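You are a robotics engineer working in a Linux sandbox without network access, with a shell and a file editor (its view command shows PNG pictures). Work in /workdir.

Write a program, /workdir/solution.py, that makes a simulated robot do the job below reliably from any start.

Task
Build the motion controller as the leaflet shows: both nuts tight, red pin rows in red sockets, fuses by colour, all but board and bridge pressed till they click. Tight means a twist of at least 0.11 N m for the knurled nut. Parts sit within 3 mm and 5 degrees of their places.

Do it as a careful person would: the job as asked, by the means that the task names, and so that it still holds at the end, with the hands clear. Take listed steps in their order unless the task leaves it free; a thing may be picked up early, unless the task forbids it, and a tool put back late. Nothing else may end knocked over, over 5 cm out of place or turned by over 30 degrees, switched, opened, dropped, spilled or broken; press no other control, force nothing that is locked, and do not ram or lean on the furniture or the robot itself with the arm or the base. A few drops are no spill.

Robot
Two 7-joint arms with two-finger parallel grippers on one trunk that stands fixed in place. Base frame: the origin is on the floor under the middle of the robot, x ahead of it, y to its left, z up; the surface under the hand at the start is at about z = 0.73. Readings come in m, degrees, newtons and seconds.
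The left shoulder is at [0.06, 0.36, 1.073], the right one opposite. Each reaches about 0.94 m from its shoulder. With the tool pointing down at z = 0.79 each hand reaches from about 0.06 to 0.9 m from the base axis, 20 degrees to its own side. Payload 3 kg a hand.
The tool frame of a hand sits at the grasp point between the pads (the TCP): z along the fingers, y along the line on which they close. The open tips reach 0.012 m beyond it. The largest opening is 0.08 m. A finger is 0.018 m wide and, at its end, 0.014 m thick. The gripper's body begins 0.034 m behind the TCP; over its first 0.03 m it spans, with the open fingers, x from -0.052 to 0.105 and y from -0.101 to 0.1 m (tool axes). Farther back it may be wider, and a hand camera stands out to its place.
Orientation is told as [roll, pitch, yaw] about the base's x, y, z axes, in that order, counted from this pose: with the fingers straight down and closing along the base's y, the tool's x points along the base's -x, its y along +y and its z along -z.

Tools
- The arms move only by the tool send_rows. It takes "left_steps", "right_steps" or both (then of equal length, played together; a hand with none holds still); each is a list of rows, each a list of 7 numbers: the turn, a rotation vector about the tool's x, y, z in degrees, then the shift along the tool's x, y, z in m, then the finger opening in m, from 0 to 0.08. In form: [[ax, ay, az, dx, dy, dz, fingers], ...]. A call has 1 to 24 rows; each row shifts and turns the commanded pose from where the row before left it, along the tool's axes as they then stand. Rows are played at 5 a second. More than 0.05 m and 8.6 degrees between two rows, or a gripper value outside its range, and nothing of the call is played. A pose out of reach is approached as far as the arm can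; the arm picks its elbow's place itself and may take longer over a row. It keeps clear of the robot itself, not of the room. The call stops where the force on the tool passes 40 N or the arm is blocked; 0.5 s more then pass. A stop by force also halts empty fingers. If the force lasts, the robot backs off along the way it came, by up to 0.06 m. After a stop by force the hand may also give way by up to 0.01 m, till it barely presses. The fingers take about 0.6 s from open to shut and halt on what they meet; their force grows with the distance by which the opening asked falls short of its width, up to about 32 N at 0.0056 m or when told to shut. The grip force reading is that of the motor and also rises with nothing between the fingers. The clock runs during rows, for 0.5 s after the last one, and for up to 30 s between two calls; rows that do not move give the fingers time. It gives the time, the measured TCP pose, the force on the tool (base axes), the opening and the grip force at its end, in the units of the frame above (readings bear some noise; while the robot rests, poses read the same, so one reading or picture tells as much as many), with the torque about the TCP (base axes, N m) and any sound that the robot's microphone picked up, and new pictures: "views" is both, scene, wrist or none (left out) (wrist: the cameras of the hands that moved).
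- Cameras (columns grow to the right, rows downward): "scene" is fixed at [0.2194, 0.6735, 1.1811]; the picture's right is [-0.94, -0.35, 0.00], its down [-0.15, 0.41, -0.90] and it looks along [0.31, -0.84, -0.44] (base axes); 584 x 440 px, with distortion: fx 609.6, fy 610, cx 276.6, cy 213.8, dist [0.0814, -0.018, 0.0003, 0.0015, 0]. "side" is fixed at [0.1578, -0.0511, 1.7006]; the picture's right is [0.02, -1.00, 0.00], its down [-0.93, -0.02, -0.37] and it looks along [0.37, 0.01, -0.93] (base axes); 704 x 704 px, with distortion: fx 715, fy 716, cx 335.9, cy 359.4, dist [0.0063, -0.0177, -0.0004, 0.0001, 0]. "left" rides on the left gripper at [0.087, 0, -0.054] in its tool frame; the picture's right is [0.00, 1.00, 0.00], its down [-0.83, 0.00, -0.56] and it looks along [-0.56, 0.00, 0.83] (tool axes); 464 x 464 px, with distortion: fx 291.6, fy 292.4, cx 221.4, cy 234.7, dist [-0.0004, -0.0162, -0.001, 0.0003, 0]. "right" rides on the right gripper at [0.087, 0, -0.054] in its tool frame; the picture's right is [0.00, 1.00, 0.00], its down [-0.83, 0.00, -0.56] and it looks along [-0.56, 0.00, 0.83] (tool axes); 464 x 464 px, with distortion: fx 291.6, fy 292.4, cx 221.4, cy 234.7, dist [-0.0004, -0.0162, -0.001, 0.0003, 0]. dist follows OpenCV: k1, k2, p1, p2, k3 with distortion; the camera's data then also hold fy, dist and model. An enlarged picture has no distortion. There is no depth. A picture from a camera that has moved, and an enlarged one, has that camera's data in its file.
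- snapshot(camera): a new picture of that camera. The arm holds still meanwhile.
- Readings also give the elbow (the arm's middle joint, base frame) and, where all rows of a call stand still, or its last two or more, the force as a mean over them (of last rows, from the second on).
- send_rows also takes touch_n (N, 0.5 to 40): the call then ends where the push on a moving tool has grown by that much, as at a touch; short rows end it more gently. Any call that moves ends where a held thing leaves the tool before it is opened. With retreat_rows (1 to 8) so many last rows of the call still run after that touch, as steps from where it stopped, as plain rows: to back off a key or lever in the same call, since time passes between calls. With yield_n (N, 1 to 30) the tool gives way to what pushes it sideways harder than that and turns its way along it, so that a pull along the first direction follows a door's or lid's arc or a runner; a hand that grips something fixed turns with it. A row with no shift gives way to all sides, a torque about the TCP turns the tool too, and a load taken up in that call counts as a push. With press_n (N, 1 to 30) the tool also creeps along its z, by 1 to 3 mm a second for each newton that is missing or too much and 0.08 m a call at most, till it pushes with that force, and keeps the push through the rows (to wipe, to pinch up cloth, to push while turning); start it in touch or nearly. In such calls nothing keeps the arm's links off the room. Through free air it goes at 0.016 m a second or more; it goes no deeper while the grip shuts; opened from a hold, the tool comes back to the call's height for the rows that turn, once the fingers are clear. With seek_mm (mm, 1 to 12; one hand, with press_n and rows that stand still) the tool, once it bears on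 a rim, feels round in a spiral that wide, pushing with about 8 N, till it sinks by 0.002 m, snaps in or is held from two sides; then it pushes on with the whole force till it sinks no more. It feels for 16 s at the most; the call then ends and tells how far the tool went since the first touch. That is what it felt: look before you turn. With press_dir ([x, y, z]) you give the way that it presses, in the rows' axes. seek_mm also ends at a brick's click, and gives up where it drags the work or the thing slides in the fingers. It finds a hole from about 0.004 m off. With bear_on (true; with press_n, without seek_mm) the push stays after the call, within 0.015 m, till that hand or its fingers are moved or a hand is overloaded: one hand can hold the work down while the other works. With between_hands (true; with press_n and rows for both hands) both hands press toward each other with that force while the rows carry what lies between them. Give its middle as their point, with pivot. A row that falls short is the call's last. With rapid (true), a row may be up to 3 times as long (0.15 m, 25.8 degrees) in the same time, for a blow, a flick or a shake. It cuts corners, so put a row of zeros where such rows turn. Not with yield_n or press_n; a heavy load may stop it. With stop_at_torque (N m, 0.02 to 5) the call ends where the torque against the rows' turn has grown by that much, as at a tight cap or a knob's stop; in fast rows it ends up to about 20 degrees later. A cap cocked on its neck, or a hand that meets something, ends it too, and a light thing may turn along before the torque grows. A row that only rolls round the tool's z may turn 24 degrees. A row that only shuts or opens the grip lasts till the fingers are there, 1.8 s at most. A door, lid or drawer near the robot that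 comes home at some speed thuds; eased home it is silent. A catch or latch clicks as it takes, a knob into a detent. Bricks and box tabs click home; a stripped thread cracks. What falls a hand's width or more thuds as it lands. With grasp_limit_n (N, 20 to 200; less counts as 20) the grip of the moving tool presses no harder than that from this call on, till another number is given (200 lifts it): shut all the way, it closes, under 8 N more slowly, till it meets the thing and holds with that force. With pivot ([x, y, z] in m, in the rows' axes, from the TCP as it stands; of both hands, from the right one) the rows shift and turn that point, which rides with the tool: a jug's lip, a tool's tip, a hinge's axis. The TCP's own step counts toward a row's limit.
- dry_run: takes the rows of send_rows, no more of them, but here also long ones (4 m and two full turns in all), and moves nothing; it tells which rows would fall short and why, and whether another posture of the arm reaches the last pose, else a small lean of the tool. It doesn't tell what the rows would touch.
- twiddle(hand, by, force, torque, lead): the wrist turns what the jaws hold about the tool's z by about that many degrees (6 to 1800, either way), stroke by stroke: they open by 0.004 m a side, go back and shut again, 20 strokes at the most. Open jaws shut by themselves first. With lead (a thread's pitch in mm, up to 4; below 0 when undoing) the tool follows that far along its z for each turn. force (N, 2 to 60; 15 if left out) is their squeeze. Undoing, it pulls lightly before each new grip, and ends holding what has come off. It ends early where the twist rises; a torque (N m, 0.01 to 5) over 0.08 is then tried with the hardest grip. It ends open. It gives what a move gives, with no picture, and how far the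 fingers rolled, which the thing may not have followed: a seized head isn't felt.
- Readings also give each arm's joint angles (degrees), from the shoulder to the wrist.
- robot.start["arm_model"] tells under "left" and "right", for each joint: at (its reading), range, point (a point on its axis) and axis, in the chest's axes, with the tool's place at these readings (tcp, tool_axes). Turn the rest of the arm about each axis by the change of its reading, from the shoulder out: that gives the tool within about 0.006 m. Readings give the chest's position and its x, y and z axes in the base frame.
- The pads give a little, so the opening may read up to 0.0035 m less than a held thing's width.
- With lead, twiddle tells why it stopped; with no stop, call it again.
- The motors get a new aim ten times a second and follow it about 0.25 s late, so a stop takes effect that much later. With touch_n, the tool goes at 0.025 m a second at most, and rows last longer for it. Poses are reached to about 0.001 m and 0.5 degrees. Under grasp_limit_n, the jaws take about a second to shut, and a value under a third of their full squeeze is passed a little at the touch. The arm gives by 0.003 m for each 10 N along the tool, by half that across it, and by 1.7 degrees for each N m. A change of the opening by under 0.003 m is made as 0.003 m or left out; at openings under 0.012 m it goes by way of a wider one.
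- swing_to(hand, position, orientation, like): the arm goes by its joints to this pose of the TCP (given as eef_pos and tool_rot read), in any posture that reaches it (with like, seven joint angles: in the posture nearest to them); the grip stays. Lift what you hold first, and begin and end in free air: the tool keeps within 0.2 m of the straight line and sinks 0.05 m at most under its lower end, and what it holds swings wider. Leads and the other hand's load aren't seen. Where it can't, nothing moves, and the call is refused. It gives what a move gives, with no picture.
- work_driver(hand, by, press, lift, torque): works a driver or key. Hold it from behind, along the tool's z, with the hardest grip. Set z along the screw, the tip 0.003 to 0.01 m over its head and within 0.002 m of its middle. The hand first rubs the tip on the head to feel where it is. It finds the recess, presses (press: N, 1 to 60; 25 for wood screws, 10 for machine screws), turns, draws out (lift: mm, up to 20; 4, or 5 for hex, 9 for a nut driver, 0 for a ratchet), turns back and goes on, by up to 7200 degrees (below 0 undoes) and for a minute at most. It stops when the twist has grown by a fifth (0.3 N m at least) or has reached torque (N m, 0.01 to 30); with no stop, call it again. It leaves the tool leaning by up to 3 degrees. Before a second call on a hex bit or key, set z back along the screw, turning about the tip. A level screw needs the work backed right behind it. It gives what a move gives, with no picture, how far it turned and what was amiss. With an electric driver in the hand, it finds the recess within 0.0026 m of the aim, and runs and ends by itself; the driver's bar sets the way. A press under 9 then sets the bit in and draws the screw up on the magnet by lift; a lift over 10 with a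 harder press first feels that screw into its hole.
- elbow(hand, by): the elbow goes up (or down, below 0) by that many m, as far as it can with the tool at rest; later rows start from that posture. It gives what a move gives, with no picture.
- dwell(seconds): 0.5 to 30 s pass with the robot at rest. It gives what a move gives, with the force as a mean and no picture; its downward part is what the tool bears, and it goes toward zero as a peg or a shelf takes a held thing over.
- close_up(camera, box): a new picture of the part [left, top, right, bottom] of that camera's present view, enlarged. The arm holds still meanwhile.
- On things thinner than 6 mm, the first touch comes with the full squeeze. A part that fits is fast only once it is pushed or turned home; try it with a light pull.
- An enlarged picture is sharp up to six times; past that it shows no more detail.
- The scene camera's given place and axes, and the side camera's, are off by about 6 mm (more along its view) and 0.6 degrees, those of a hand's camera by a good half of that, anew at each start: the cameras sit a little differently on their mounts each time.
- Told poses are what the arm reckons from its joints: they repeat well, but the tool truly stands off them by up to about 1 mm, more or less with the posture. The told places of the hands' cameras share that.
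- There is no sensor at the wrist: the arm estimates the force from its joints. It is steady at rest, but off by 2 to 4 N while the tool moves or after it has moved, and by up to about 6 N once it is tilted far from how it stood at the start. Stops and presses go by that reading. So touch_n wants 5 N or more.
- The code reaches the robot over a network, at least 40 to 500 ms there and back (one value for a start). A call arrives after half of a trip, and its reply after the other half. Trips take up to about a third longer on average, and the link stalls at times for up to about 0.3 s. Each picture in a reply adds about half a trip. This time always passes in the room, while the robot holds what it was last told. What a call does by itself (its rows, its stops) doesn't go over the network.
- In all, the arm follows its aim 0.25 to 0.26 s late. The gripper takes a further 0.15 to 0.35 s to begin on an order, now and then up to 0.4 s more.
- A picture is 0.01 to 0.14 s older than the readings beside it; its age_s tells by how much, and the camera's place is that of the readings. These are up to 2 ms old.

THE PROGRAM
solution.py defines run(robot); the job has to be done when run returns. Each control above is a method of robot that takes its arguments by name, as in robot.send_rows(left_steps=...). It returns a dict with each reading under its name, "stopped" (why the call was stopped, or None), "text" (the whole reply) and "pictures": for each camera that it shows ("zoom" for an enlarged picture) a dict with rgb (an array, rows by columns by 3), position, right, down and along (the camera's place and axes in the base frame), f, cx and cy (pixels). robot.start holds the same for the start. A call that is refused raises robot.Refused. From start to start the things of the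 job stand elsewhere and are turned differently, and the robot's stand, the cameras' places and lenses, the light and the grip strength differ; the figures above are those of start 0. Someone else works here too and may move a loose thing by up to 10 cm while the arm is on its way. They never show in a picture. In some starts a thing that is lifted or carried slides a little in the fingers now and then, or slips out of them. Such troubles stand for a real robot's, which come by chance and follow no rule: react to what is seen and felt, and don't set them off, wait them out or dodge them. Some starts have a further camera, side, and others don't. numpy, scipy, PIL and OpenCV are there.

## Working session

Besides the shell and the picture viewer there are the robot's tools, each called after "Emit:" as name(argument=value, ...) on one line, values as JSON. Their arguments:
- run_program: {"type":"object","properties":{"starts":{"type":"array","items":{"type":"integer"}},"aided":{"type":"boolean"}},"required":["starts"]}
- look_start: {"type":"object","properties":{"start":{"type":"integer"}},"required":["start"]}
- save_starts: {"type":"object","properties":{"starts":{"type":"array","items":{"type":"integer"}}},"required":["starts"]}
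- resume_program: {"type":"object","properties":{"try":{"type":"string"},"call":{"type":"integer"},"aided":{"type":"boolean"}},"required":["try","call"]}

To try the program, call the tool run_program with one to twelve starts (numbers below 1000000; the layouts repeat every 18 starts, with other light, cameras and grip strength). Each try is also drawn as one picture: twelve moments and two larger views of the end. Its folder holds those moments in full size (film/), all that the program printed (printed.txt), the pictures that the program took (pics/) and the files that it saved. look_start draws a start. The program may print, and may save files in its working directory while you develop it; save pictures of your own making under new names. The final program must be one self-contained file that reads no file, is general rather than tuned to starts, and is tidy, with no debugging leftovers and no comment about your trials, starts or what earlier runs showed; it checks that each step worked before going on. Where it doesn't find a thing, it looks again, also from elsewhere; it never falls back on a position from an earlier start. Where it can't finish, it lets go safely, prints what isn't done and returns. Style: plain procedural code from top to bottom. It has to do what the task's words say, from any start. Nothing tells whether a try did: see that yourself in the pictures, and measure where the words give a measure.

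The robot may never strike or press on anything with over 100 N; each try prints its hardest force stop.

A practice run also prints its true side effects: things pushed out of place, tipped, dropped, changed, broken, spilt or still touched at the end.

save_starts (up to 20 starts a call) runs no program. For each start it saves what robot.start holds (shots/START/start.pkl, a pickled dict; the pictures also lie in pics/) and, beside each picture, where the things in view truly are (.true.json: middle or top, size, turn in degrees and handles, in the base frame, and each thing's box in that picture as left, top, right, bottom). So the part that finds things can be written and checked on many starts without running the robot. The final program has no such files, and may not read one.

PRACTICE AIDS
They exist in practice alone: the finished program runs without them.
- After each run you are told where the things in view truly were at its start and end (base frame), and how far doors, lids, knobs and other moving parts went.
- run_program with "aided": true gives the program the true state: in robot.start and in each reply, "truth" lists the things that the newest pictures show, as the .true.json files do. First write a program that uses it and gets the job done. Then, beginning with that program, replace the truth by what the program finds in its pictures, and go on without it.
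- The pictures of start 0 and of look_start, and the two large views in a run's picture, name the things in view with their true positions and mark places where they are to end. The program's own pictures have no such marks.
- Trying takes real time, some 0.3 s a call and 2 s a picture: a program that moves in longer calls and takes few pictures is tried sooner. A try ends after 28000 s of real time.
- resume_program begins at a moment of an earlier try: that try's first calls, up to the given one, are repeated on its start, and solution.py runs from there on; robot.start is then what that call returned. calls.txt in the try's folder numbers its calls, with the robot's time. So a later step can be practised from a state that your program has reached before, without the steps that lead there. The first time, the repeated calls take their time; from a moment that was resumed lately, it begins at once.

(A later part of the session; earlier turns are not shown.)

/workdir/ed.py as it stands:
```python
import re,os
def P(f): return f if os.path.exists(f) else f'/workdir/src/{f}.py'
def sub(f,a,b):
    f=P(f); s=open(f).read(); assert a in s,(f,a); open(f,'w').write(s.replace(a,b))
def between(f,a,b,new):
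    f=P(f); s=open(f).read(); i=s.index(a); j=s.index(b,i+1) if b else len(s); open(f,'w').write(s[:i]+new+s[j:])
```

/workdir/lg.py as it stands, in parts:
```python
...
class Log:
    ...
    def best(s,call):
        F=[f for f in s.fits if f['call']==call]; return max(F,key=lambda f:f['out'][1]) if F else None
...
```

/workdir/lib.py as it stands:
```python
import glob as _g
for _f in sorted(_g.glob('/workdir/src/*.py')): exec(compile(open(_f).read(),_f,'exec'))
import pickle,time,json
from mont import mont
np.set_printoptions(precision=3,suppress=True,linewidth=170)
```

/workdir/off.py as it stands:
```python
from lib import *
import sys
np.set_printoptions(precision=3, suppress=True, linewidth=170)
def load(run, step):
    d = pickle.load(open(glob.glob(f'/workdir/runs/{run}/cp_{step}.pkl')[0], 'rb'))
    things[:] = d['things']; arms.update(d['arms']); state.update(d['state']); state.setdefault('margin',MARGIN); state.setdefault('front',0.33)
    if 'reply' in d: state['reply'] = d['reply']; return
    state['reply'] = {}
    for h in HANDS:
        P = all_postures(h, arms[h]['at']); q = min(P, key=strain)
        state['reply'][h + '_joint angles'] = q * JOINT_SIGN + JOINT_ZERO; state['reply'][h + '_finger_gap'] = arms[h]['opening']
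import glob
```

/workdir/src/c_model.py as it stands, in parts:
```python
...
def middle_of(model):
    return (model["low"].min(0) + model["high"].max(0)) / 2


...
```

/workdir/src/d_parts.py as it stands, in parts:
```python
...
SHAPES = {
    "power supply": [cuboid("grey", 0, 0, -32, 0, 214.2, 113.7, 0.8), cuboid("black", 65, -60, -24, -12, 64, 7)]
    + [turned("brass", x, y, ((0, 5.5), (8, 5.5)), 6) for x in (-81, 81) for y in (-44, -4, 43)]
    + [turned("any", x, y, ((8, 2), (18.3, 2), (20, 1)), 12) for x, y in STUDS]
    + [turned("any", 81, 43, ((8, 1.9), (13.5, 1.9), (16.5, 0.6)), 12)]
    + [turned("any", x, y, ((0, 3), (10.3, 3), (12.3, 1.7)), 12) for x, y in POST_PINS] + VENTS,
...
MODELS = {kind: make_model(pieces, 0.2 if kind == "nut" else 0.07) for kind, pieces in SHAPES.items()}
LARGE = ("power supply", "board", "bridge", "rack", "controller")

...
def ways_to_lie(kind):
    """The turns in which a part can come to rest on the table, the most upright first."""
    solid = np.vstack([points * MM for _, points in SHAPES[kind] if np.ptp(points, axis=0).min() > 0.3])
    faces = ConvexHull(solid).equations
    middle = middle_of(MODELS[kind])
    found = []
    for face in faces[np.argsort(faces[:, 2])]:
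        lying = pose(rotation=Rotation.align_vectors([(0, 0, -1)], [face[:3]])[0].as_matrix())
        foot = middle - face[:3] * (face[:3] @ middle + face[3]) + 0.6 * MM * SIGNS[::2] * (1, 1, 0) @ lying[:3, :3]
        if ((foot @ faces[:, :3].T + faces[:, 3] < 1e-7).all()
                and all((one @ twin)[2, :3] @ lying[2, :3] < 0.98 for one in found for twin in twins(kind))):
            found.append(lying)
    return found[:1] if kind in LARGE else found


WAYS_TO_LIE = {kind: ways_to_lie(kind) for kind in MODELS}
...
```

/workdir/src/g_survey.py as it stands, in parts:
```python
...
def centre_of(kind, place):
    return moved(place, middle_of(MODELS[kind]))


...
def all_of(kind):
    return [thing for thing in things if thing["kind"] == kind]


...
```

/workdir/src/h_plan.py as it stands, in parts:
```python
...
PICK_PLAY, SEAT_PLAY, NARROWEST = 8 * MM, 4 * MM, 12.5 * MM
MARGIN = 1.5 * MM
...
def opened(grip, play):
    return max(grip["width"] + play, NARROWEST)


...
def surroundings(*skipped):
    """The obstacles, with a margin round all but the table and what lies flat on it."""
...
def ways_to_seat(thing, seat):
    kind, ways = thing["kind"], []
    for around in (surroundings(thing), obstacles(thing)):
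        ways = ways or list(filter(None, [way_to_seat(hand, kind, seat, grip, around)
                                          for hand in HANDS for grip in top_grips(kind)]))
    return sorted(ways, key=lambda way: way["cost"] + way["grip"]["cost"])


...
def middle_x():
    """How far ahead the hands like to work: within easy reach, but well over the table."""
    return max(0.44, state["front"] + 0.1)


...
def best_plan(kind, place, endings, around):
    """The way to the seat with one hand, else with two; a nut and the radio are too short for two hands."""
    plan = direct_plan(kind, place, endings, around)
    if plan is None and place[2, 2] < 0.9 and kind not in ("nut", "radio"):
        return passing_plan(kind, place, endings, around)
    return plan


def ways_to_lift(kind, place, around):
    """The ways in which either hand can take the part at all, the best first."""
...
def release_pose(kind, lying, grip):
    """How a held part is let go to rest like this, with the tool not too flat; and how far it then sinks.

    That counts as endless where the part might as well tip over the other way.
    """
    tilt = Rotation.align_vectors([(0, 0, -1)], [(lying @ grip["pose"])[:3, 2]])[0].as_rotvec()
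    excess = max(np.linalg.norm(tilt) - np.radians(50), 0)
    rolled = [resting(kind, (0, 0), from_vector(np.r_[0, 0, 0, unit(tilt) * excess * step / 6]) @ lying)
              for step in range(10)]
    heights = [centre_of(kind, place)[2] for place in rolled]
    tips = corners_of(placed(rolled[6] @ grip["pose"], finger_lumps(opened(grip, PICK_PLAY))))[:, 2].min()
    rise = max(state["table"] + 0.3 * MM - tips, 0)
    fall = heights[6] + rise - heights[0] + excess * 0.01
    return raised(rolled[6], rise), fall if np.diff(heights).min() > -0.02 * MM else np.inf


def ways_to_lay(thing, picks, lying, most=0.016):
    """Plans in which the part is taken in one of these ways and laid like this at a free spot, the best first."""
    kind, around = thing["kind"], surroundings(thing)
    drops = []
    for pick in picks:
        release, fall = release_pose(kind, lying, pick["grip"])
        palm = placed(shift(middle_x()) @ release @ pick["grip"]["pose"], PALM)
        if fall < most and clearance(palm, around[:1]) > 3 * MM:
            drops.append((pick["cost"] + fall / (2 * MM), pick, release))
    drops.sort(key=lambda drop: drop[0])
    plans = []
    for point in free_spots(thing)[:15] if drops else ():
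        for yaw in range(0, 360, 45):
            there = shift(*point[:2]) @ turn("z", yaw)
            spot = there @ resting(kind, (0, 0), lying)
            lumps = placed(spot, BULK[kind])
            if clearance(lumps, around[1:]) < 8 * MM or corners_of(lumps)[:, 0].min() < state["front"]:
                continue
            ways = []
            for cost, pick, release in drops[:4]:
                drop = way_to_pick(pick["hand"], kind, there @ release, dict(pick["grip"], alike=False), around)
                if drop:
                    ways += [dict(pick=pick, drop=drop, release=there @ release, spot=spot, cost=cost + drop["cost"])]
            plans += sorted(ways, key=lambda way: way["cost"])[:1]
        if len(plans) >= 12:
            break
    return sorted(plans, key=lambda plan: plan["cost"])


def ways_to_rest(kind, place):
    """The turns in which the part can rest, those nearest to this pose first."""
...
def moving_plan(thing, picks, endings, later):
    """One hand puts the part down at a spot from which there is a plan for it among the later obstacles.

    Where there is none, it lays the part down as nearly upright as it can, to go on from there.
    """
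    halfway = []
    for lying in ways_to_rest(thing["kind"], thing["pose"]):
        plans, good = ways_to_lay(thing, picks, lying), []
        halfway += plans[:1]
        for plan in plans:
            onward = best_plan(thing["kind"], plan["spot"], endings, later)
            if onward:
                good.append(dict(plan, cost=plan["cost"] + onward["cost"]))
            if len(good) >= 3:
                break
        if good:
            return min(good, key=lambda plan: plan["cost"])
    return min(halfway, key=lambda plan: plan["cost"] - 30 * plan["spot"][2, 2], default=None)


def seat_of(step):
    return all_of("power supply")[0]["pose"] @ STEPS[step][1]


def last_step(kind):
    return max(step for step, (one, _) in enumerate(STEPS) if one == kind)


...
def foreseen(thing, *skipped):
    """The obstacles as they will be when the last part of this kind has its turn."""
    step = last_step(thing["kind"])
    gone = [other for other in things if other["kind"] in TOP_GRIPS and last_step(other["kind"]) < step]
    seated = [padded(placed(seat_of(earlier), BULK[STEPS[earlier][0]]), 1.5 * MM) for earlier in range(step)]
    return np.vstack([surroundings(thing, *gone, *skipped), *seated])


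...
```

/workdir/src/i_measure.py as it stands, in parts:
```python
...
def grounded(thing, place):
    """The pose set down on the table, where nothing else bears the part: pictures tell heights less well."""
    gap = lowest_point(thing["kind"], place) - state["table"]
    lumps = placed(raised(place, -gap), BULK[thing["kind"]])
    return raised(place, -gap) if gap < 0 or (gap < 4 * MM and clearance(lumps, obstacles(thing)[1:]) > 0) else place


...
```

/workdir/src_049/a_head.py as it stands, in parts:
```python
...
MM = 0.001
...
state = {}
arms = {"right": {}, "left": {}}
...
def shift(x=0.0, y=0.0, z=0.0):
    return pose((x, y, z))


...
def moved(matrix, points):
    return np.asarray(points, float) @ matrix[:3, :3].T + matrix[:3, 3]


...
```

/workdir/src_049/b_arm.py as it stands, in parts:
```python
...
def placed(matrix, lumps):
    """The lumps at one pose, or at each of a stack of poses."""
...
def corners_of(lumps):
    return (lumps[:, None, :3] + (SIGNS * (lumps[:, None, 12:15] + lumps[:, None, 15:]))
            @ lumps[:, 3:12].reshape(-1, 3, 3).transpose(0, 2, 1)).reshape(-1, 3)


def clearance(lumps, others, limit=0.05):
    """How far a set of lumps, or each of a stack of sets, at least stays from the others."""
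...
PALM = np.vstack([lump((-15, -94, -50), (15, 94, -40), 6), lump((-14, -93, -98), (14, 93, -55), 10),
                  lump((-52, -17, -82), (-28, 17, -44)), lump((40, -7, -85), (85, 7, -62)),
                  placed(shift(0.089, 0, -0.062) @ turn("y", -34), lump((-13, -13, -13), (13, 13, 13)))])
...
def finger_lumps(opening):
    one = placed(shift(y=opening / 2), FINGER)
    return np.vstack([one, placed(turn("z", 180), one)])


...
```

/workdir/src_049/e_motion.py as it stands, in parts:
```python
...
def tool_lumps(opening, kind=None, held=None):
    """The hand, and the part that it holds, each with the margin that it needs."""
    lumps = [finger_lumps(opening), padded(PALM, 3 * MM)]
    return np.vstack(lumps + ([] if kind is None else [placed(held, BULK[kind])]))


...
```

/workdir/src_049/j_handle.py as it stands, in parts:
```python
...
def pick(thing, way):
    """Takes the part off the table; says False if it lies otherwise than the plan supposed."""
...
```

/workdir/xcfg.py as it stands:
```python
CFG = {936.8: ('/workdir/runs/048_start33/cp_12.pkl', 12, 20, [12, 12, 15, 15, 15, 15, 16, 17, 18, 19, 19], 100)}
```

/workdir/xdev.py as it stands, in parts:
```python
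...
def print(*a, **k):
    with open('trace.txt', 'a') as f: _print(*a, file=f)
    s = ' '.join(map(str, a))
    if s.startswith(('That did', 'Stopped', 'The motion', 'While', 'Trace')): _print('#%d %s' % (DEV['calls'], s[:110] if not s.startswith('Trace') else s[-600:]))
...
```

```bash
cd /workdir && export OMP_NUM_THREADS=1 && python3 - <<'E'
from ed import *
sub('d_parts','''LARGE = ("power''','''MASS_CENTRES = {kind: np.average([points.mean(0) * MM for _, points in pieces], 0,
                                 [ConvexHull(points).volume for _, points in pieces]) for kind, pieces in SHAPES.items()}
LARGE = ("power''')
sub('d_parts','''    middle = middle_of(MODELS[kind])
    found = []''','''    middle = MASS_CENTRES[kind]
    found = []''')
sub('h_plan','heights = [centre_of(kind, place)[2] for place in rolled]','heights = [moved(place, MASS_CENTRES[kind])[2] for place in rolled]')
E
ls runs/053_start33/cp_r* | tr '\n' ' '; cat > n13.py <<'E'
from off import *
from lg import Log
print({k:len(v) for k,v in WAYS_TO_LIE.items()})
run,cp,kind=sys.argv[1:4]; load(run,cp); L=Log(run); state['tried']=[]; state['margin']=MARGIN
for a in arms.values(): a['thing']=None
th=[t for t in all_of(kind) if not t['seated']][0]
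for c in map(int,sys.argv[4:]):
    th['pose']=grounded(th,L.best(c)['out'][0]); t=time.time()
    end=ways_to_seat(th,seat_of(last_step(kind))); later=foreseen(th)
    picks=ways_to_lift(kind,th['pose'],surroundings(th))
    print(c,th['pose'][:3,3].round(3),th['pose'][2,:3].round(2),len(picks),'picks',len(end),'endings')
    for p in picks:
        rel,fall=release_pose(kind,np.eye(4),p['grip']); tl=th['pose']@p['grip']['pose']
        if fall<0.05: print('  %s w%.0f lean %.0f cost %.1f tilt %.0f fall %.1f palm %.0f'%(p['hand'],p['grip']['width']*1e3,np.degrees(np.arccos(-tl[2,2])),p['cost'],np.degrees(np.arccos(min(rel[2,2],1))),fall*1e3,1e3*clearance(placed(shift(0.45)@rel@p['grip']['pose'],PALM),surroundings(th)[:1])))
    p=moving_plan(th,picks,end,later)
    print('  plan',p['spot'][:3,3].round(3),p['spot'][2,:3].round(2),'%.1f'%p['cost'],'%.0fs'%(time.time()-t))
E
python3 n13.py 053_start33 r987 radio 1003 1150 1171 1192 879 921
```

```text
runs/053_start33/cp_r1262.pkl runs/053_start33/cp_r1517.pkl runs/053_start33/cp_r1566.pkl runs/053_start33/cp_r1595.pkl runs/053_start33/cp_r1644.pkl runs/053_start33/cp_r1767.pkl runs/053_start33/cp_r1848.pkl runs/053_start33/cp_r1915.pkl runs/053_start33/cp_r1965.pkl runs/053_start33/cp_r1997.pkl runs/053_start33/cp_r2080.pkl runs/053_start33/cp_r2160.pkl runs/053_start33/cp_r2245.pkl runs/053_start33/cp_r2333.pkl runs/053_start33/cp_r2414.pkl runs/053_start33/cp_r2496.pkl runs/053_start33/cp_r2582.pkl runs/053_start33/cp_r2663.pkl runs/053_start33/cp_r2749.pkl runs/053_start33/cp_r586.pkl runs/053_start33/cp_r651.pkl runs/053_start33/cp_r838.pkl runs/053_start33/cp_r889.pkl runs/053_start33/cp_r959.pkl runs/053_start33/cp_r987.pkl {'power supply': 1, 'board': 1, 'bridge': 1, 'rack': 1, 'fan': 3, 'driver': 6, 'radio': 4, 'block':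 6, 'nut': 4, 'post': 3, 'red fuse': 3, 'blue fuse': 3, 'yellow fuse': 3}
1003 [0.482 0.017 0.741] [-0.01 -0.   -1.  ] 27 picks 18 endings
  plan [0.446 0.1   0.739] [ 0.   -0.98 -0.21] 4.0 3s
1150 [0.503 0.064 0.738] [-0.01 -0.99 -0.12] 18 picks 18 endings
  left w23 lean 37 cost 2.4 tilt 10 fall 6.6 palm -23
  right w23 lean 37 cost 3.4 tilt 10 fall 6.6 palm -23
  plan [0.444 0.102 0.739] [ 0.   -0.98 -0.21] 1.2 3s
1171 [0.503 0.061 0.738] [ 0.   -0.99 -0.12] 14 picks 18 endings
  plan [0.444 0.102 0.739] [ 0.   -0.98 -0.21] 1.2 3s
1192 [0.444 0.101 0.738] [ 0.01  0.99 -0.12] 19 picks 18 endings
  left w23 lean 37 cost 1.3 tilt 10 fall 6.6 palm -23
  right w23 lean 37 cost 2.7 tilt 10 fall 6.6 palm -23
  plan [0.444 0.102 0.739] [ 0.    0.98 -0.21] 1.3 3s
879 [0.449 0.101 0.738] [ 0.01 -0.99 -0.1 ] 20 picks 18 endings
  right w23 lean 36 cost 2.2 tilt 10 fall 6.6 palm -23
  left w23 lean 36 cost 3.1 tilt 10 fall 6.6 palm -23
  plan [0.444 0.098 0.739] [ 0.   -0.98 -0.21] 1.4 3s
921 [0.443 0.1   0.738] [-0.   -0.99 -0.12] 19 picks 18 endings
  left w23 lean 37 cost 1.3 tilt 10 fall 6.6 palm -23
  right w23 lean 37 cost 2.7 tilt 10 fall 6.6 palm -23
  plan [0.444 0.102 0.739] [ 0.   -0.98 -0.21] 1.3 3s
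```

```bash
cd /workdir && export OMP_NUM_THREADS=1 && python3 - <<'E'
from ed import *
sub('h_plan','for step in range(10)]','for step in range(8)]')
sub('h_plan','''    Where there is none, it lays the part down as nearly upright as it can, to go on from there.
    """
    halfway = []
    for lying in ways_to_rest(thing["kind"], thing["pose"]):
        plans, good = ways_to_lay(thing, picks, lying), []
        halfway += plans[:1]
        for plan in plans:
            onward = best_plan(thing["kind"], plan["spot"], endings, later)''','''    Where there is none, it lays the part down as nearly upright as it can, so that one more move stands it up.
    """
    kind, halfway = thing["kind"], []
    for lying in ways_to_rest(kind, thing["pose"]):
        plans, good = ways_to_lay(thing, picks, lying), []
        halfway += plans[:8]
        for plan in plans:
            onward = best_plan(kind, plan["spot"], endings, later)''')
sub('h_plan','''    return min(halfway, key=lambda plan: plan["cost"] - 30 * plan["spot"][2, 2], default=None)
''','''    halfway.sort(key=lambda plan: plan["cost"] - 30 * plan["spot"][2, 2])
    for plan in halfway[:12]:
        if ways_to_lay(thing, ways_to_lift(kind, plan["spot"], surroundings(thing)), np.eye(4)):
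            return plan
    return halfway[0] if halfway else None
''')
E
python3 n13.py 053_start33 r987 radio 1003 1150 1171 1192 879 921 | grep -v "palm -"; timeout 400 python3 n4.py radio nut
```

```text
{'power supply': 1, 'board': 1, 'bridge': 1, 'rack': 1, 'fan': 3, 'driver': 6, 'radio': 4, 'block': 6, 'nut': 4, 'post': 3, 'red fuse': 3, 'blue fuse': 3, 'yellow fuse': 3}
1003 [0.482 0.017 0.741] [-0.01 -0.   -1.  ] 27 picks 18 endings
  plan [0.446 0.1   0.739] [ 0.   -0.98 -0.21] 4.0 4s
1150 [0.503 0.064 0.738] [-0.01 -0.99 -0.12] 18 picks 18 endings
  plan [0.444 0.102 0.739] [ 0.   -0.98 -0.21] 1.2 4s
1171 [0.503 0.061 0.738] [ 0.   -0.99 -0.12] 14 picks 18 endings
  plan [0.444 0.102 0.739] [ 0.   -0.98 -0.21] 1.2 4s
1192 [0.444 0.101 0.738] [ 0.01  0.99 -0.12] 19 picks 18 endings
  right w23 lean 22 cost 1.1 tilt 25 fall 8.2 palm 3
  left w23 lean 22 cost 3.5 tilt 25 fall 8.2 palm 3
  plan [0.444 0.1   0.736] [0. 0. 1.] 7.3 3s
879 [0.449 0.101 0.738] [ 0.01 -0.99 -0.1 ] 20 picks 18 endings
  right w23 lean 21 cost 2.7 tilt 25 fall 7.5 palm 3
  left w23 lean 21 cost 2.8 tilt 25 fall 7.5 palm 3
  plan [0.504 0.06  0.736] [0. 0. 1.] 8.7 3s
921 [0.443 0.1   0.738] [-0.   -0.99 -0.12] 19 picks 18 endings
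  right w23 lean 22 cost 1.1 tilt 25 fall 7.5 palm 3
  left w23 lean 22 cost 3.6 tilt 25 fall 7.5 palm 3
  plan [0.504 0.06  0.736] [0. 0. 1.] 7.1 3s
radio 1.00 direct 0s
radio -0.21 -> -0.21 (tilt 0 fall 0.0 cost 1.3) -> 1.00 (tilt 25 fall 4.2 cost 9.4) direct 9s
radio -0.21 -> 1.00 (tilt 25 fall 4.2 cost 12.8) direct 5s
radio -1.00 -> -0.21 (tilt 13 fall 2.5 cost 5.4) -> 1.00 (tilt 25 fall 4.2 cost 9.4) direct 11s
radio 1.00 direct 1s
nut 1.00 direct 0s
nut 0.53 -> 1.00 (tilt 10 fall 1.0 cost 5.9) direct 9s
nut 0.00 -> 1.00 (tilt 25 fall 2.2 cost 6.9) direct 14s
nut -1.00 -> 0.00 (tilt 25 fall 3.5 cost 7.1) -> 1.00 (tilt 25 fall 2.2 cost 7.3) direct 44s
nut -0.00 -> 1.00 (tilt 10 fall 1.1 cost 8.6) direct 20s
```

```bash
cd /workdir && export OMP_NUM_THREADS=1 && python3 - <<'E'
from ed import *
sub('h_plan','''    tips = corners_of(placed(rolled[6] @ grip["pose"], finger_lumps(opened(grip, PICK_PLAY))))[:, 2].min()
    rise = max(state["table"] + 0.3 * MM - tips, 0)
''','''    hand = placed(shift(middle_x()) @ rolled[6] @ grip["pose"], tool_lumps(opened(grip, PICK_PLAY)))
    lowest = hand[:, 2] - (np.abs(hand[:, 9:12]) * hand[:, 12:15]).sum(1) - hand[:, 15]
    rise = max(state["table"] + 0.3 * MM - lowest.min(), 0)
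''')
sub('h_plan','placed(shift(middle_x()) @ rolled[6] @ grip["pose"], tool_lumps','placed(rolled[6] @ grip["pose"], tool_lumps')
sub('h_plan','''        palm = placed(shift(middle_x()) @ release @ pick["grip"]["pose"], PALM)
        if fall < most and clearance(palm, around[:1]) > 3 * MM:
''','''        if fall < most:
''')
E
sed -n '/^def release_pose/,/^def ways_to_rest/p' src/h_plan.py; python3 n13.py 053_start33 r987 radio 1192 879 | grep -v "fall [23].\.. "; timeout 400 python3 n4.py radio nut red_fuse
```

```text
def release_pose(kind, lying, grip):
    """How a held part is let go to rest like this, with the tool not too flat; and how far it then sinks.

    That counts as endless where the part might as well tip over the other way.
    """
    tilt = Rotation.align_vectors([(0, 0, -1)], [(lying @ grip["pose"])[:3, 2]])[0].as_rotvec()
    excess = max(np.linalg.norm(tilt) - np.radians(50), 0)
    rolled = [resting(kind, (0, 0), from_vector(np.r_[0, 0, 0, unit(tilt) * excess * step / 6]) @ lying)
              for step in range(8)]
    heights = [moved(place, MASS_CENTRES[kind])[2] for place in rolled]
    hand = placed(rolled[6] @ grip["pose"], tool_lumps(opened(grip, PICK_PLAY)))
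    lowest = hand[:, 2] - (np.abs(hand[:, 9:12]) * hand[:, 12:15]).sum(1) - hand[:, 15]
    rise = max(state["table"] + 0.3 * MM - lowest.min(), 0)
    fall = heights[6] + rise - heights[0] + excess * 0.01
    return raised(rolled[6], rise), fall if np.diff(heights).min() > -0.02 * MM else np.inf


def ways_to_lay(thing, picks, lying, most=0.016):
    """Plans in which the part is taken in one of these ways and laid like this at a free spot, the best first."""
    kind, around = thing["kind"], surroundings(thing)
    drops = []
    for pick in picks:
        release, fall = release_pose(kind, lying, pick["grip"])
        if fall < most:
            drops.append((pick["cost"] + fall / (2 * MM), pick, release))
    drops.sort(key=lambda drop: drop[0])
    plans = []
    for point in free_spots(thing)[:15] if drops else ():
        for yaw in range(0, 360, 45):
            there = shift(*point[:2]) @ turn("z", yaw)
            spot = there @ resting(kind, (0, 0), lying)
            lumps = placed(spot, BULK[kind])
            if clearance(lumps, around[1:]) < 8 * MM or corners_of(lumps)[:, 0].min() < state["front"]:
                continue
            ways = []
            for cost, pick, release in drops[:4]:
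                drop = way_to_pick(pick["hand"], kind, there @ release, dict(pick["grip"], alike=False), around)
                if drop:
                    ways += [dict(pick=pick, drop=drop, release=there @ release, spot=spot, cost=cost + drop["cost"])]
            plans += sorted(ways, key=lambda way: way["cost"])[:1]
        if len(plans) >= 12:
            break
    return sorted(plans, key=lambda plan: plan["cost"])


def ways_to_rest(kind, place):
{'power supply': 1, 'board': 1, 'bridge': 1, 'rack': 1, 'fan': 3, 'driver': 6, 'radio': 4, 'block': 6, 'nut': 4, 'post': 3, 'red fuse': 3, 'blue fuse': 3, 'yellow fuse': 3}
1192 [0.444 0.101 0.738] [ 0.01  0.99 -0.12] 19 picks 18 endings
  right w23 lean 22 cost 1.1 tilt 25 fall 8.2 palm 3
  left w23 lean 22 cost 3.5 tilt 25 fall 8.2 palm 3
  plan [0.444 0.1   0.736] [0. 0. 1.] 7.3 4s
879 [0.449 0.101 0.738] [ 0.01 -0.99 -0.1 ] 20 picks 18 endings
  right w23 lean 21 cost 2.7 tilt 25 fall 7.5 palm 3
  left w23 lean 21 cost 2.8 tilt 25 fall 7.5 palm 3
  plan [0.504 0.06  0.736] [0. 0. 1.] 8.7 4s
radio 1.00 direct 0s
radio -0.21 -> -0.21 (tilt 0 fall 0.0 cost 1.3) -> 1.00 (tilt 25 fall 4.2 cost 9.4) direct 10s
radio -0.21 -> 1.00 (tilt 25 fall 4.2 cost 12.8) direct 5s
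radio -1.00 -> -0.21 (tilt 13 fall 2.5 cost 5.4) -> 1.00 (tilt 25 fall 4.2 cost 9.4) direct 13s
radio 1.00 direct 1s
nut 1.00 direct 0s
nut 0.53 -> 1.00 (tilt 10 fall 1.0 cost 5.9) direct 9s
nut 0.00 -> 1.00 (tilt 25 fall 2.2 cost 6.9) direct 17s
nut -1.00 -> 0.00 (tilt 25 fall 3.5 cost 7.1) -> 1.00 (tilt 25 fall 2.2 cost 7.3) direct 44s
nut -0.00 -> 1.00 (tilt 10 fall 1.1 cost 8.6) direct 19s
red fuse 0.04 pass 2s
red fuse 0.03 pass 2s
red fuse -1.00 pass 3s
red fuse 0.03 -> 0.04 (tilt 0 fall 0.0 cost 19.7) pass 9s
```

```bash
cd /workdir && python3 build.py && wc solution.py && awk 'length>120' solution.py | wc -l && ls runs | tail -20 && cat build.py mk.sh
```

```text
  2564  16077 129311 solution.py
1
043_start4
044_start3
045_start3
046_start6
047_start25
047_start26
047_start28
047_start29
048_start31
048_start32
048_start33
048_start34
049_start20
049_start30
049_start35
049_start52
050_start20
051_start30
052_start33
053_start33
import glob,sys
def source(extra=None,upto='z'):
    s=''.join(open(f).read() for f in sorted(glob.glob('/workdir/src/*.py')) if f.split('/')[-1][0]<=upto)
    if extra: s+='\n'+open(extra).read()
    return s.rstrip()+'\n'
if __name__=='__main__':
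    open('/workdir/solution.py','w').write(''.join([source()]+['\n\n'+open(f).read() for f in sys.argv[1:]]))
#!/bin/bash
# mk.sh [RUN_startS CHECKPOINT [LAST [FIRST]]]: dev build
cd /workdir
if [ -n "$1" ] && [ "$1" != "-" ]; then
  d=runs/$1; echo "RESUME = ('/workdir/$d/cp_$2.pkl', ${4:-$2}); LAST = ${3:-99}" > xcfg.py
  grep "CHECKPOINT $2 " $d/trace.txt
else echo "RESUME = None; LAST = ${3:-99}" > xcfg.py; fi
python3 build.py xdev.py xcfg.py xrun.py
```

```bash
cd /workdir && awk 'length>120 {print FILENAME": "FNR": "$0}' src/*.py; cat xdev.py xrun.py; cat src/a_head.py src/b_arm.py
```

```text
src/d_parts.py: 84:                                  [ConvexHull(points).volume for _, points in pieces]) for kind, pieces in SHAPES.items()}
import pickle, time, os, sys
np.set_printoptions(precision=2, suppress=True, linewidth=170)
_print = print
def print(*a, **k):
    with open('trace.txt', 'a') as f: _print(*a, file=f)
    s = ' '.join(map(str, a))
    if s.startswith(('That did', 'Stopped', 'The motion', 'While', 'Trace')): _print('#%d %s' % (DEV['calls'], s[:110] if not s.startswith('Trace') else s[-600:]))
DEV = dict(calls=0, say=False, shots=[], fits=[], draw=True)
class Proxy:
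    def __init__(s, robot): s._r = robot; s.Refused = robot.Refused; s.start = robot.start
    def __getattr__(s, name):
        f = getattr(s._r, name)
        def call(**k):
            r = f(**k); DEV['calls'] += 1
            if name == 'close_up':
                z = dict(r['pictures']['zoom']); del z['rgb']
                DEV['shots'].append(dict(z, hand=k['camera'], call=DEV['calls']))
            else:
                if r.get('stopped'): print('  #%d %s STOPPED: %s' % (DEV['calls'], name, r['stopped'].split(';')[0]))
                extra = {a[:40]: str(b)[:90] for a, b in r.items() if not a.startswith(('left_', 'right_', 'chest', 'time_s', 'text', 'pictures', 'stop', 'right joints', 'left joints', 'stops so'))}
                if extra: print('  #%d' % DEV['calls'], extra)
                if DEV['say']:
                    print('  #%d %s' % (DEV['calls'], name), ' | '.join(l for l in r['text'].splitlines() if not l.startswith(('left_', 'right_', 'chest', 'time_s'))))
            return r
        return call
_take = take_picture
def take_picture(hand, box):
    p = _take(hand, box); p['id'] = len(DEV['shots']) - 1; DEV['shots'][-1].update(pose=p['pose'], gains=arms[hand]['gains']); return p
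_fit = fit_pose
def kind_of(model): return next((k for k, m in MODELS.items() if m is model), None)
def fit_pose(pictures, model, place, slack, others=(), axes=None, windows=(6, 4, 2.5, 1.5)):
    out = _fit(pictures, model, place, slack, others, axes, windows)
    if DEV.get('log') and kind_of(model):
        DEV['fits'].append(dict(model=model if kind_of(model) == 'controller' else None, ids=[p['id'] for p in pictures], kind=kind_of(model), start=place, slack=slack, axes=axes, out=out, call=DEV['calls'],
                                others=[(kind_of(m) or -2 * m['high'][0, 1], p) for m, p in others]))
    return out
def _wrap(name, show):
    f = globals()[name]
    def g(*a, **k):
        pre = show(a, k, None, None); out = f(*a, **k); show(a, k, out, pre); return out
    globals()[name] = g
def delta(a, b):
    v = to_vector(inverse(a) @ b); return np.r_[v[:3] / MM, np.degrees(v[3:])].round(1)
_wrap('identify', lambda a, k, out, pre: a[1]['pose'] if out is None else print('  #%d %s %s %s %.2f' % (DEV['calls'], sys._getframe(2).f_code.co_name, a[2], delta(pre, out[0]), out[1])))
def checkpoint(name):
    keep = {k: v for k, v in state.items() if k not in ('robot', 'reply')}
    pickle.dump(dict(things=things, arms=arms, state=keep, calls=DEV['calls'], reply={k: v for k, v in state['reply'].items() if k != 'pictures'}), open(f'cp_{name}.pkl', 'wb')); finish()
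    print('CHECKPOINT', name, 'call', DEV['calls'], 'time', state['reply']['time_s'])
def restore(robot, path):
    cv2.setNumThreads(1); d = pickle.load(open(path, 'rb')); things[:] = d['things']; arms.update(d['arms']); state.update(d['state'], robot=Proxy(robot), reply=robot.start); DEV.update(calls=d['calls'], log=True); state.setdefault('front', 0.33)
def finish():
    pickle.dump(dict(shots=DEV['shots'], fits=DEV['fits']), open('log.pkl', 'wb'))
_sf = set_fingers
def set_fingers(hand, opening):
    g = _sf(hand, opening)
    if opening == 0: print('  #%d shut gap %.1f grip %.1f' % (DEV['calls'], g / MM, reading(hand, 'grasp_force')))
    return g
import traceback
def _trace(name, show):
    f = globals()[name]
    def g(*a, **k):
        print('#%d t=%.0f cpu=%.0f %s %s' % (DEV['calls'], state['reply']['time_s'], time.process_time(), name, show(*a)), flush=True)
        try: return f(*a, **k)
        except Trouble as t:
            print('#%d TROUBLE in %s: %s' % (DEV['calls'], name, t), flush=True); raise
    globals()[name] = g
def _where(t): return '%s at %s up %.2f' % (t['kind'], t['pose'][:3, 3].round(4).tolist(), t['pose'][2, 2])
_trace('pick', lambda t, w: _where(t) + ' %s cost %.1f w %.1f' % (w['hand'], w['cost'], w['grip']['width'] / MM))
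_trace('put_down', lambda p: str(p['spot'][:3, 3].round(3).tolist()))
_trace('pass_over', lambda g, *a: g)
_trace('relocate', lambda t, *a: _where(t))
_trace('rake', lambda t, p: _where(t))
_trace('find_again', lambda t: _where(t))
_trace('measure_anew', lambda t, g: _where(t))
_trace('look_across', lambda h: h)
_trace('find_controller', lambda: '')
_trace('enter', lambda s, w: '%d %s %s' % (s, STEPS[s][0], w['hand']))
_trace('press_on_top', lambda h, t: t['kind'])
_trace('tighten', lambda *a: '')
_height_over = height_over
def height_over(hand, tool):
    h = _height_over(hand, tool); print('  #%d height %.1f off %s F %s gap %.1f' % (DEV['calls'], h / MM, ((arms[hand]['at'] - tool)[:2, 3] / MM).round(1), reading(hand, 'force').round(1), reading(hand, 'finger_gap') / MM)); return h
_tight = is_tight
def is_tight(*a):
    at = arms[a[0]]['at']; t = _tight(*a); print('  #%d tight %s' % (DEV['calls'], t), delta(at, arms[a[0]]['at'])); return t
_sj = swing_joints
def swing_joints(hand, place, angles, splits=2):
    if splits == 1: print('  #%d SPLIT' % DEV['calls'], hand, posture(hand).round(0).tolist(), angles.round(0).tolist(), posture(OTHER[hand]).round(0).tolist())
    return _sj(hand, place, angles, splits)
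_co = close_on
def close_on(hand, *a):
    _co(hand, *a); print('  #%d closed gap %.1f grip %.1f' % (DEV['calls'], reading(hand, 'finger_gap') / MM, reading(hand, 'grasp_force')))
_height_seen = height_seen
def height_seen(*a):
    h = _height_seen(*a); print('  height seen', None if h is None else round(h / MM, 2)); return h

_recover = recover
def recover():
    if any(a['thing'] for a in arms.values()) or any(t['lost'] for t in things): checkpoint('r%d' % DEV['calls'])
    return _recover()
_trace('lay_down', lambda h: h)

def run(robot):
    first = -3
    if RESUME:
        restore(robot, RESUME[0]); first = RESUME[1]
    else:
        begin(Proxy(robot))
    DEV['log'] = True
    try:
        for step in range(first, min(LAST, len(STEPS))):
            if step < 0: persist((survey, find_controller, make_room)[step + 3])
            else: persist(carry_out, step)
            if step == -3: DEV['fits'].clear()
            checkpoint(str(step + 1))
        print("The motion controller is built.", state['undone'] or '')
    except Trouble as trouble:
        print(f"Stopped: {trouble}."); checkpoint('stop')
    except Exception:
        print(traceback.format_exc()); checkpoint('stop'); return
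    finish()
    clear_hands()
"""Builds the motion controller from the leaflet with two arms.

The hand cameras are calibrated on the fingers. Every part is found by colour and measured by
fitting a model of its edges to enlarged pictures. Parts that lie on their side are stood up by
passing them from one hand to the other. Each move is checked against a model of the room, and
each step is checked before the next one begins.

Poses are 4 x 4 matrices in metres; the sizes of parts are written in millimetres.
"""
import itertools

import cv2
import numpy as np
from scipy import ndimage
from scipy.spatial import ConvexHull
from scipy.spatial.transform import Rotation

MM = 0.001
SIGNS = np.array(list(itertools.product((-1, 1), repeat=3)))
HANDS = ("right", "left")
OTHER = {"left": "right", "right": "left"}

# What the program knows at present: the robot, its last readings, the room and the things in it.
state = {}
arms = {"right": {}, "left": {}}
things = []


class Trouble(Exception):
    """A step did not work."""


# ---------------------------------------------------------------------------------------------
# Poses
# ---------------------------------------------------------------------------------------------

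def pose(position=(0, 0, 0), rotation=None):
    result = np.eye(4)
    result[:3, 3] = position
    if rotation is not None:
        result[:3, :3] = rotation
    return result


def shift(x=0.0, y=0.0, z=0.0):
    return pose((x, y, z))


def turn(axis, degrees):
    return pose(rotation=Rotation.from_euler(axis, degrees, degrees=True).as_matrix())


def from_vector(vector):
    """The pose of a shift (m) and a rotation vector (radians)."""
    return pose(vector[:3], Rotation.from_rotvec(vector[3:]).as_matrix())


def to_vector(matrix):
    return np.r_[matrix[:3, 3], Rotation.from_matrix(matrix[:3, :3]).as_rotvec()]


def inverse(matrix):
    return np.linalg.inv(matrix)


def moved(matrix, points):
    return np.asarray(points, float) @ matrix[:3, :3].T + matrix[:3, 3]


def raised(matrix, height):
    return shift(z=height) @ matrix


def apart(first, second):
    """The distance (m) and the angle (degrees) between two poses."""
    step = to_vector(inverse(first) @ second)
    return np.linalg.norm(step[:3]), np.degrees(np.linalg.norm(step[3:]))


def is_near(first, second, distance, angle):
    return np.less(apart(first, second), (distance, angle)).all()


def unit(vector):
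    return vector / (np.linalg.norm(vector, axis=-1, keepdims=True) + 1e-12)


FINGERS_DOWN = turn("y", 180)


def hand_pose(position, yaw=0.0, pitch=0.0):
    return pose(position) @ turn("z", yaw) @ turn("y", pitch) @ FINGERS_DOWN


# ---------------------------------------------------------------------------------------------
# The shape and the reach of the arms
# ---------------------------------------------------------------------------------------------

# The right arm's links (offset, length, twist) and the mapping from their angles to the joints'
# readings. The left arm is its mirror image.
LINKS = ((0, 0, 0), (0, 0, -90), (0, 0.316, 90), (0.0825, 0, 90), (-0.0825, 0.384, -90), (0, 0, 90),
         (0.088, 0, 90))
LINK_FRAMES = [turn("x", twist) @ shift(offset, 0, length) for offset, length, twist in LINKS]
TOOL_ON_WRIST = shift(z=0.207) @ turn("z", 135)
JOINT_SIGN = np.array([1, 1, 1, -1, 1, -1, 1])
JOINT_ZERO = np.array([0, 0, 0, 0, 0, 180, -45])
SHOULDER = np.array([0.06, -0.36, 1.073])
MIRROR = {"right": np.eye(4), "left": np.diag([1.0, -1, 1, 1])}
JOINT_LOW = np.array([-150, -90, -150, -165, -152, 12, -152])
JOINT_HIGH = np.array([150, 90, 150, -34, 152, 200, 152])


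def lump(low, high, radius=0.0):
    """A box with rounded edges, given in mm, as one row: middle, axes, half sizes, radius."""
    low, high = np.array(low) * MM, np.array(high) * MM
    return np.r_[(low + high) / 2, np.eye(3).ravel(), np.abs(high - low) / 2, radius * MM][None]


def placed(matrix, lumps):
    """The lumps at one pose, or at each of a stack of poses."""
    rotation = matrix[..., None, :3, :3]
    middle = (rotation @ lumps[:, :3, None])[..., 0] + matrix[..., None, :3, 3]
    axes = rotation @ lumps[:, 3:12].reshape(-1, 3, 3)
    sizes = np.broadcast_to(lumps[:, 12:], middle.shape[:-1] + (4,))
    return np.concatenate([middle, axes.reshape(middle.shape[:-1] + (9,)), sizes], -1)


def corners_of(lumps):
    return (lumps[:, None, :3] + (SIGNS * (lumps[:, None, 12:15] + lumps[:, None, 15:]))
            @ lumps[:, 3:12].reshape(-1, 3, 3).transpose(0, 2, 1)).reshape(-1, 3)


def clearance(lumps, others, limit=0.05):
    """How far a set of lumps, or each of a stack of sets, at least stays from the others."""
    flat = lumps.reshape(-1, 16)
    result = np.full(len(flat), limit)
    axes = others[:, 3:12].reshape(-1, 3, 3)
    local = np.abs((flat[:, :3] @ axes).transpose(1, 0, 2) - np.einsum("ni,nij->nj", others[:, :3], axes))
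    rough = np.linalg.norm(np.maximum(local - others[:, 12:15], 0), axis=2) - others[:, 15]
    rough -= (np.linalg.norm(flat[:, 12:15], axis=1) + flat[:, 15])[:, None]
    rows, columns = np.nonzero(rough < limit)
    for begin in range(0, len(rows), 20000):
        i, j = rows[begin:begin + 20000], columns[begin:begin + 20000]
        a, b = flat[i], others[j]
        axes_a = a[:, 3:12].reshape(-1, 3, 3)
        relative = axes_a.transpose(0, 2, 1) @ axes[j]
        between = np.einsum("ni,nij->nj", b[:, :3] - a[:, :3], axes_a)
        own, theirs = np.broadcast_to(np.eye(3), relative.shape), relative.transpose(0, 2, 1)
        near_a = np.clip(between, -a[:, 12:15], a[:, 12:15])
        towards = np.clip(np.einsum("ni,nij->nj", near_a - between, relative), -b[:, 12:15], b[:, 12:15])
        near_b = between + np.einsum("nij,nj->ni", relative, towards)
        nearest = near_b - np.clip(near_b, -a[:, 12:15], a[:, 12:15])
        crossed = np.cross(own[:, :, None], theirs[:, None]).reshape(-1, 9, 3)
        ways = np.concatenate([own, theirs, crossed, nearest[:, None]], 1)
        length = np.linalg.norm(ways, axis=2)
        span = (np.abs(ways @ between[:, :, None]) - np.abs(ways) @ a[:, 12:15, None]
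                - np.abs(ways @ relative) @ b[:, 12:15, None])[..., 0]
        gap = np.where(length > 1e-5, span / np.maximum(length, 1e-5), -1).max(1) - a[:, 15] - b[:, 15]
        np.minimum.at(result, i, np.maximum(gap, rough[i, j]))
    return result.reshape(lumps.shape[:-1]).min(-1)


ARM_LUMPS = ((0, lump((0, 0, -300), (0, 0, -60), 75)), (0, lump((0, -75, 0), (0, 75, 0), 60)),
             (2, lump((0, 0, -250), (0, 0, -70), 62)), (3, lump((0, 0, -58), (0, 0, 58), 57)),
             (4, lump((0, 0, -320), (0, 0, -220), 60)), (4, lump((-10, 50, -200), (10, 80, -140), 32)),
             (4, lump((-10, 80, -140), (10, 95, -30), 28)), (4, lump((0, 0, 0), (0, 80, 0), 54)),
             (5, lump((10, -5, 0), (88, 32, 0), 50)), (6, lump((0, 0, 10), (0, 0, 70), 46)),
             (6, placed(turn("z", 45), lump((40, -14, 76), (68, 14, 86), 18))))
PALM = np.vstack([lump((-15, -94, -50), (15, 94, -40), 6), lump((-14, -93, -98), (14, 93, -55), 10),
                  lump((-52, -17, -82), (-28, 17, -44)), lump((40, -7, -85), (85, 7, -62)),
                  placed(shift(0.089, 0, -0.062) @ turn("y", -34), lump((-13, -13, -13), (13, 13, 13)))])
FINGER = np.vstack([lump((-9, 0, -7), (9, 15, 12)), lump((-10, 8, -20), (10, 22, -7)),
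                    lump((-11, 10, -35), (11, 26, -20))])


def finger_lumps(opening):
    one = placed(shift(y=opening / 2), FINGER)
    return np.vstack([one, placed(turn("z", 180), one)])


def hand_lumps(opening):
    return np.vstack([finger_lumps(opening), PALM])


def spins(radians):
    """A stack of turns about z."""
    result = np.zeros(np.shape(radians) + (4, 4)) + np.eye(4)
    result[..., 0, 0] = result[..., 1, 1] = np.cos(radians)
    result[..., 1, 0] = np.sin(radians)
    result[..., 0, 1] = -result[..., 1, 0]
    return result


def link_poses(hand, angles):
    """The pose of each link, for link angles in degrees (one posture or a stack)."""
    frame, frames = MIRROR[hand] @ pose(SHOULDER), []
    for index, link in enumerate(LINK_FRAMES):
        frame = frame @ link @ spins(np.radians(angles[..., index]))
        frames.append(frame)
    return frames


def tool_pose(hand, angles):
    return link_poses(hand, angles)[6] @ TOOL_ON_WRIST @ MIRROR[hand]


def arm_lumps(hand, angles, on_tool):
    frames = link_poses(hand, angles)
    return np.concatenate([placed(frames[link], lumps) for link, lumps in ARM_LUMPS]
                          + [placed(frames[6] @ TOOL_ON_WRIST @ MIRROR[hand], on_tool)], -2)


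def solve_links(wrist, q7):
    """For each angle of the last joint, the four postures of the right arm that give the wrist's pose."""
    sixth = wrist @ spins(-q7) @ inverse(LINK_FRAMES[6])
    back = np.einsum("nji,nj->ni", sixth[:, :3, :3], SHOULDER - sixth[:, :3, 3])
    upper, fore = np.hypot(0.316, 0.0825), np.hypot(0.384, 0.0825)
    found = []
    with np.errstate(invalid="ignore"):
        q4 = np.arccos((upper ** 2 + fore ** 2 - (back ** 2).sum(1)) / (2 * upper * fore))
        q4 += np.arctan2(0.316, 0.0825) + np.arctan2(0.384, 0.0825) - 2 * np.pi
        across = 0.0825 - 0.0825 * np.cos(q4) - 0.316 * np.sin(q4)
        lean = np.arcsin((0.0825 * np.sin(q4) - 0.316 * np.cos(q4) - 0.384) / np.hypot(back[:, 0], back[:, 1]))
        for angle in (lean, np.pi - lean):
            q6 = angle - np.arctan2(back[:, 1], back[:, 0])
            q5 = np.arctan2(0, across) - np.arctan2(-back[:, 2], np.cos(q6) * back[:, 0] - np.sin(q6) * back[:, 1])
            third = sixth
            for q, link in ((q6, 5), (q5, 4), (q4, 3)):
                third = third @ spins(-q) @ inverse(LINK_FRAMES[link])
            q2 = np.arccos(np.clip(third[:, 2, 2], -1, 1))
            q1, q3 = np.arctan2(third[:, 1, 2], third[:, 0, 2]), np.arctan2(third[:, 2, 1], -third[:, 2, 0])
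            found += [(q1, q2, q3, q4, q5, q6, q7), (q1 + np.pi, -q2, q3 + np.pi, q4, q5, q6, q7)]
        return (np.degrees(found).transpose(0, 2, 1) - JOINT_LOW) % 360 + JOINT_LOW


def all_postures(hand, tool):
    """Postures that reach the tool's pose, a few degrees apart."""
    wrist = MIRROR[hand] @ tool @ MIRROR[hand] @ inverse(TOOL_ON_WRIST)
    q7 = np.radians(np.linspace(JOINT_LOW[6], JOINT_HIGH[6], 150))
    found = solve_links(wrist, q7)
    for _ in range(2):
        allowed = (found <= JOINT_HIGH).all(2)
        if not allowed.any():
            break
        jump = np.nan_to_num(np.abs((np.diff(found, axis=1) + 180) % 360 - 180).max(2), nan=12)
        length = np.r_[0, np.cumsum((jump * (allowed[:, 1:] | allowed[:, :-1])).max(0) + 0.01)]
        q7 = np.interp(np.arange(0, length[-1], 4.0), length, q7)
        found = solve_links(wrist, q7)
    return found[(found <= JOINT_HIGH).all(2)]


def strain(angles):
    """How awkward postures are: twisted links, a stretched arm and joints near their ends."""
    room = np.minimum(angles - JOINT_LOW, JOINT_HIGH - angles)
    return (((angles / (110, 150, 55, np.inf, 90, np.inf, 170)) ** 2).sum(-1)
            + (np.maximum(1 - room / 20, 0) ** 2).sum(-1))
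```

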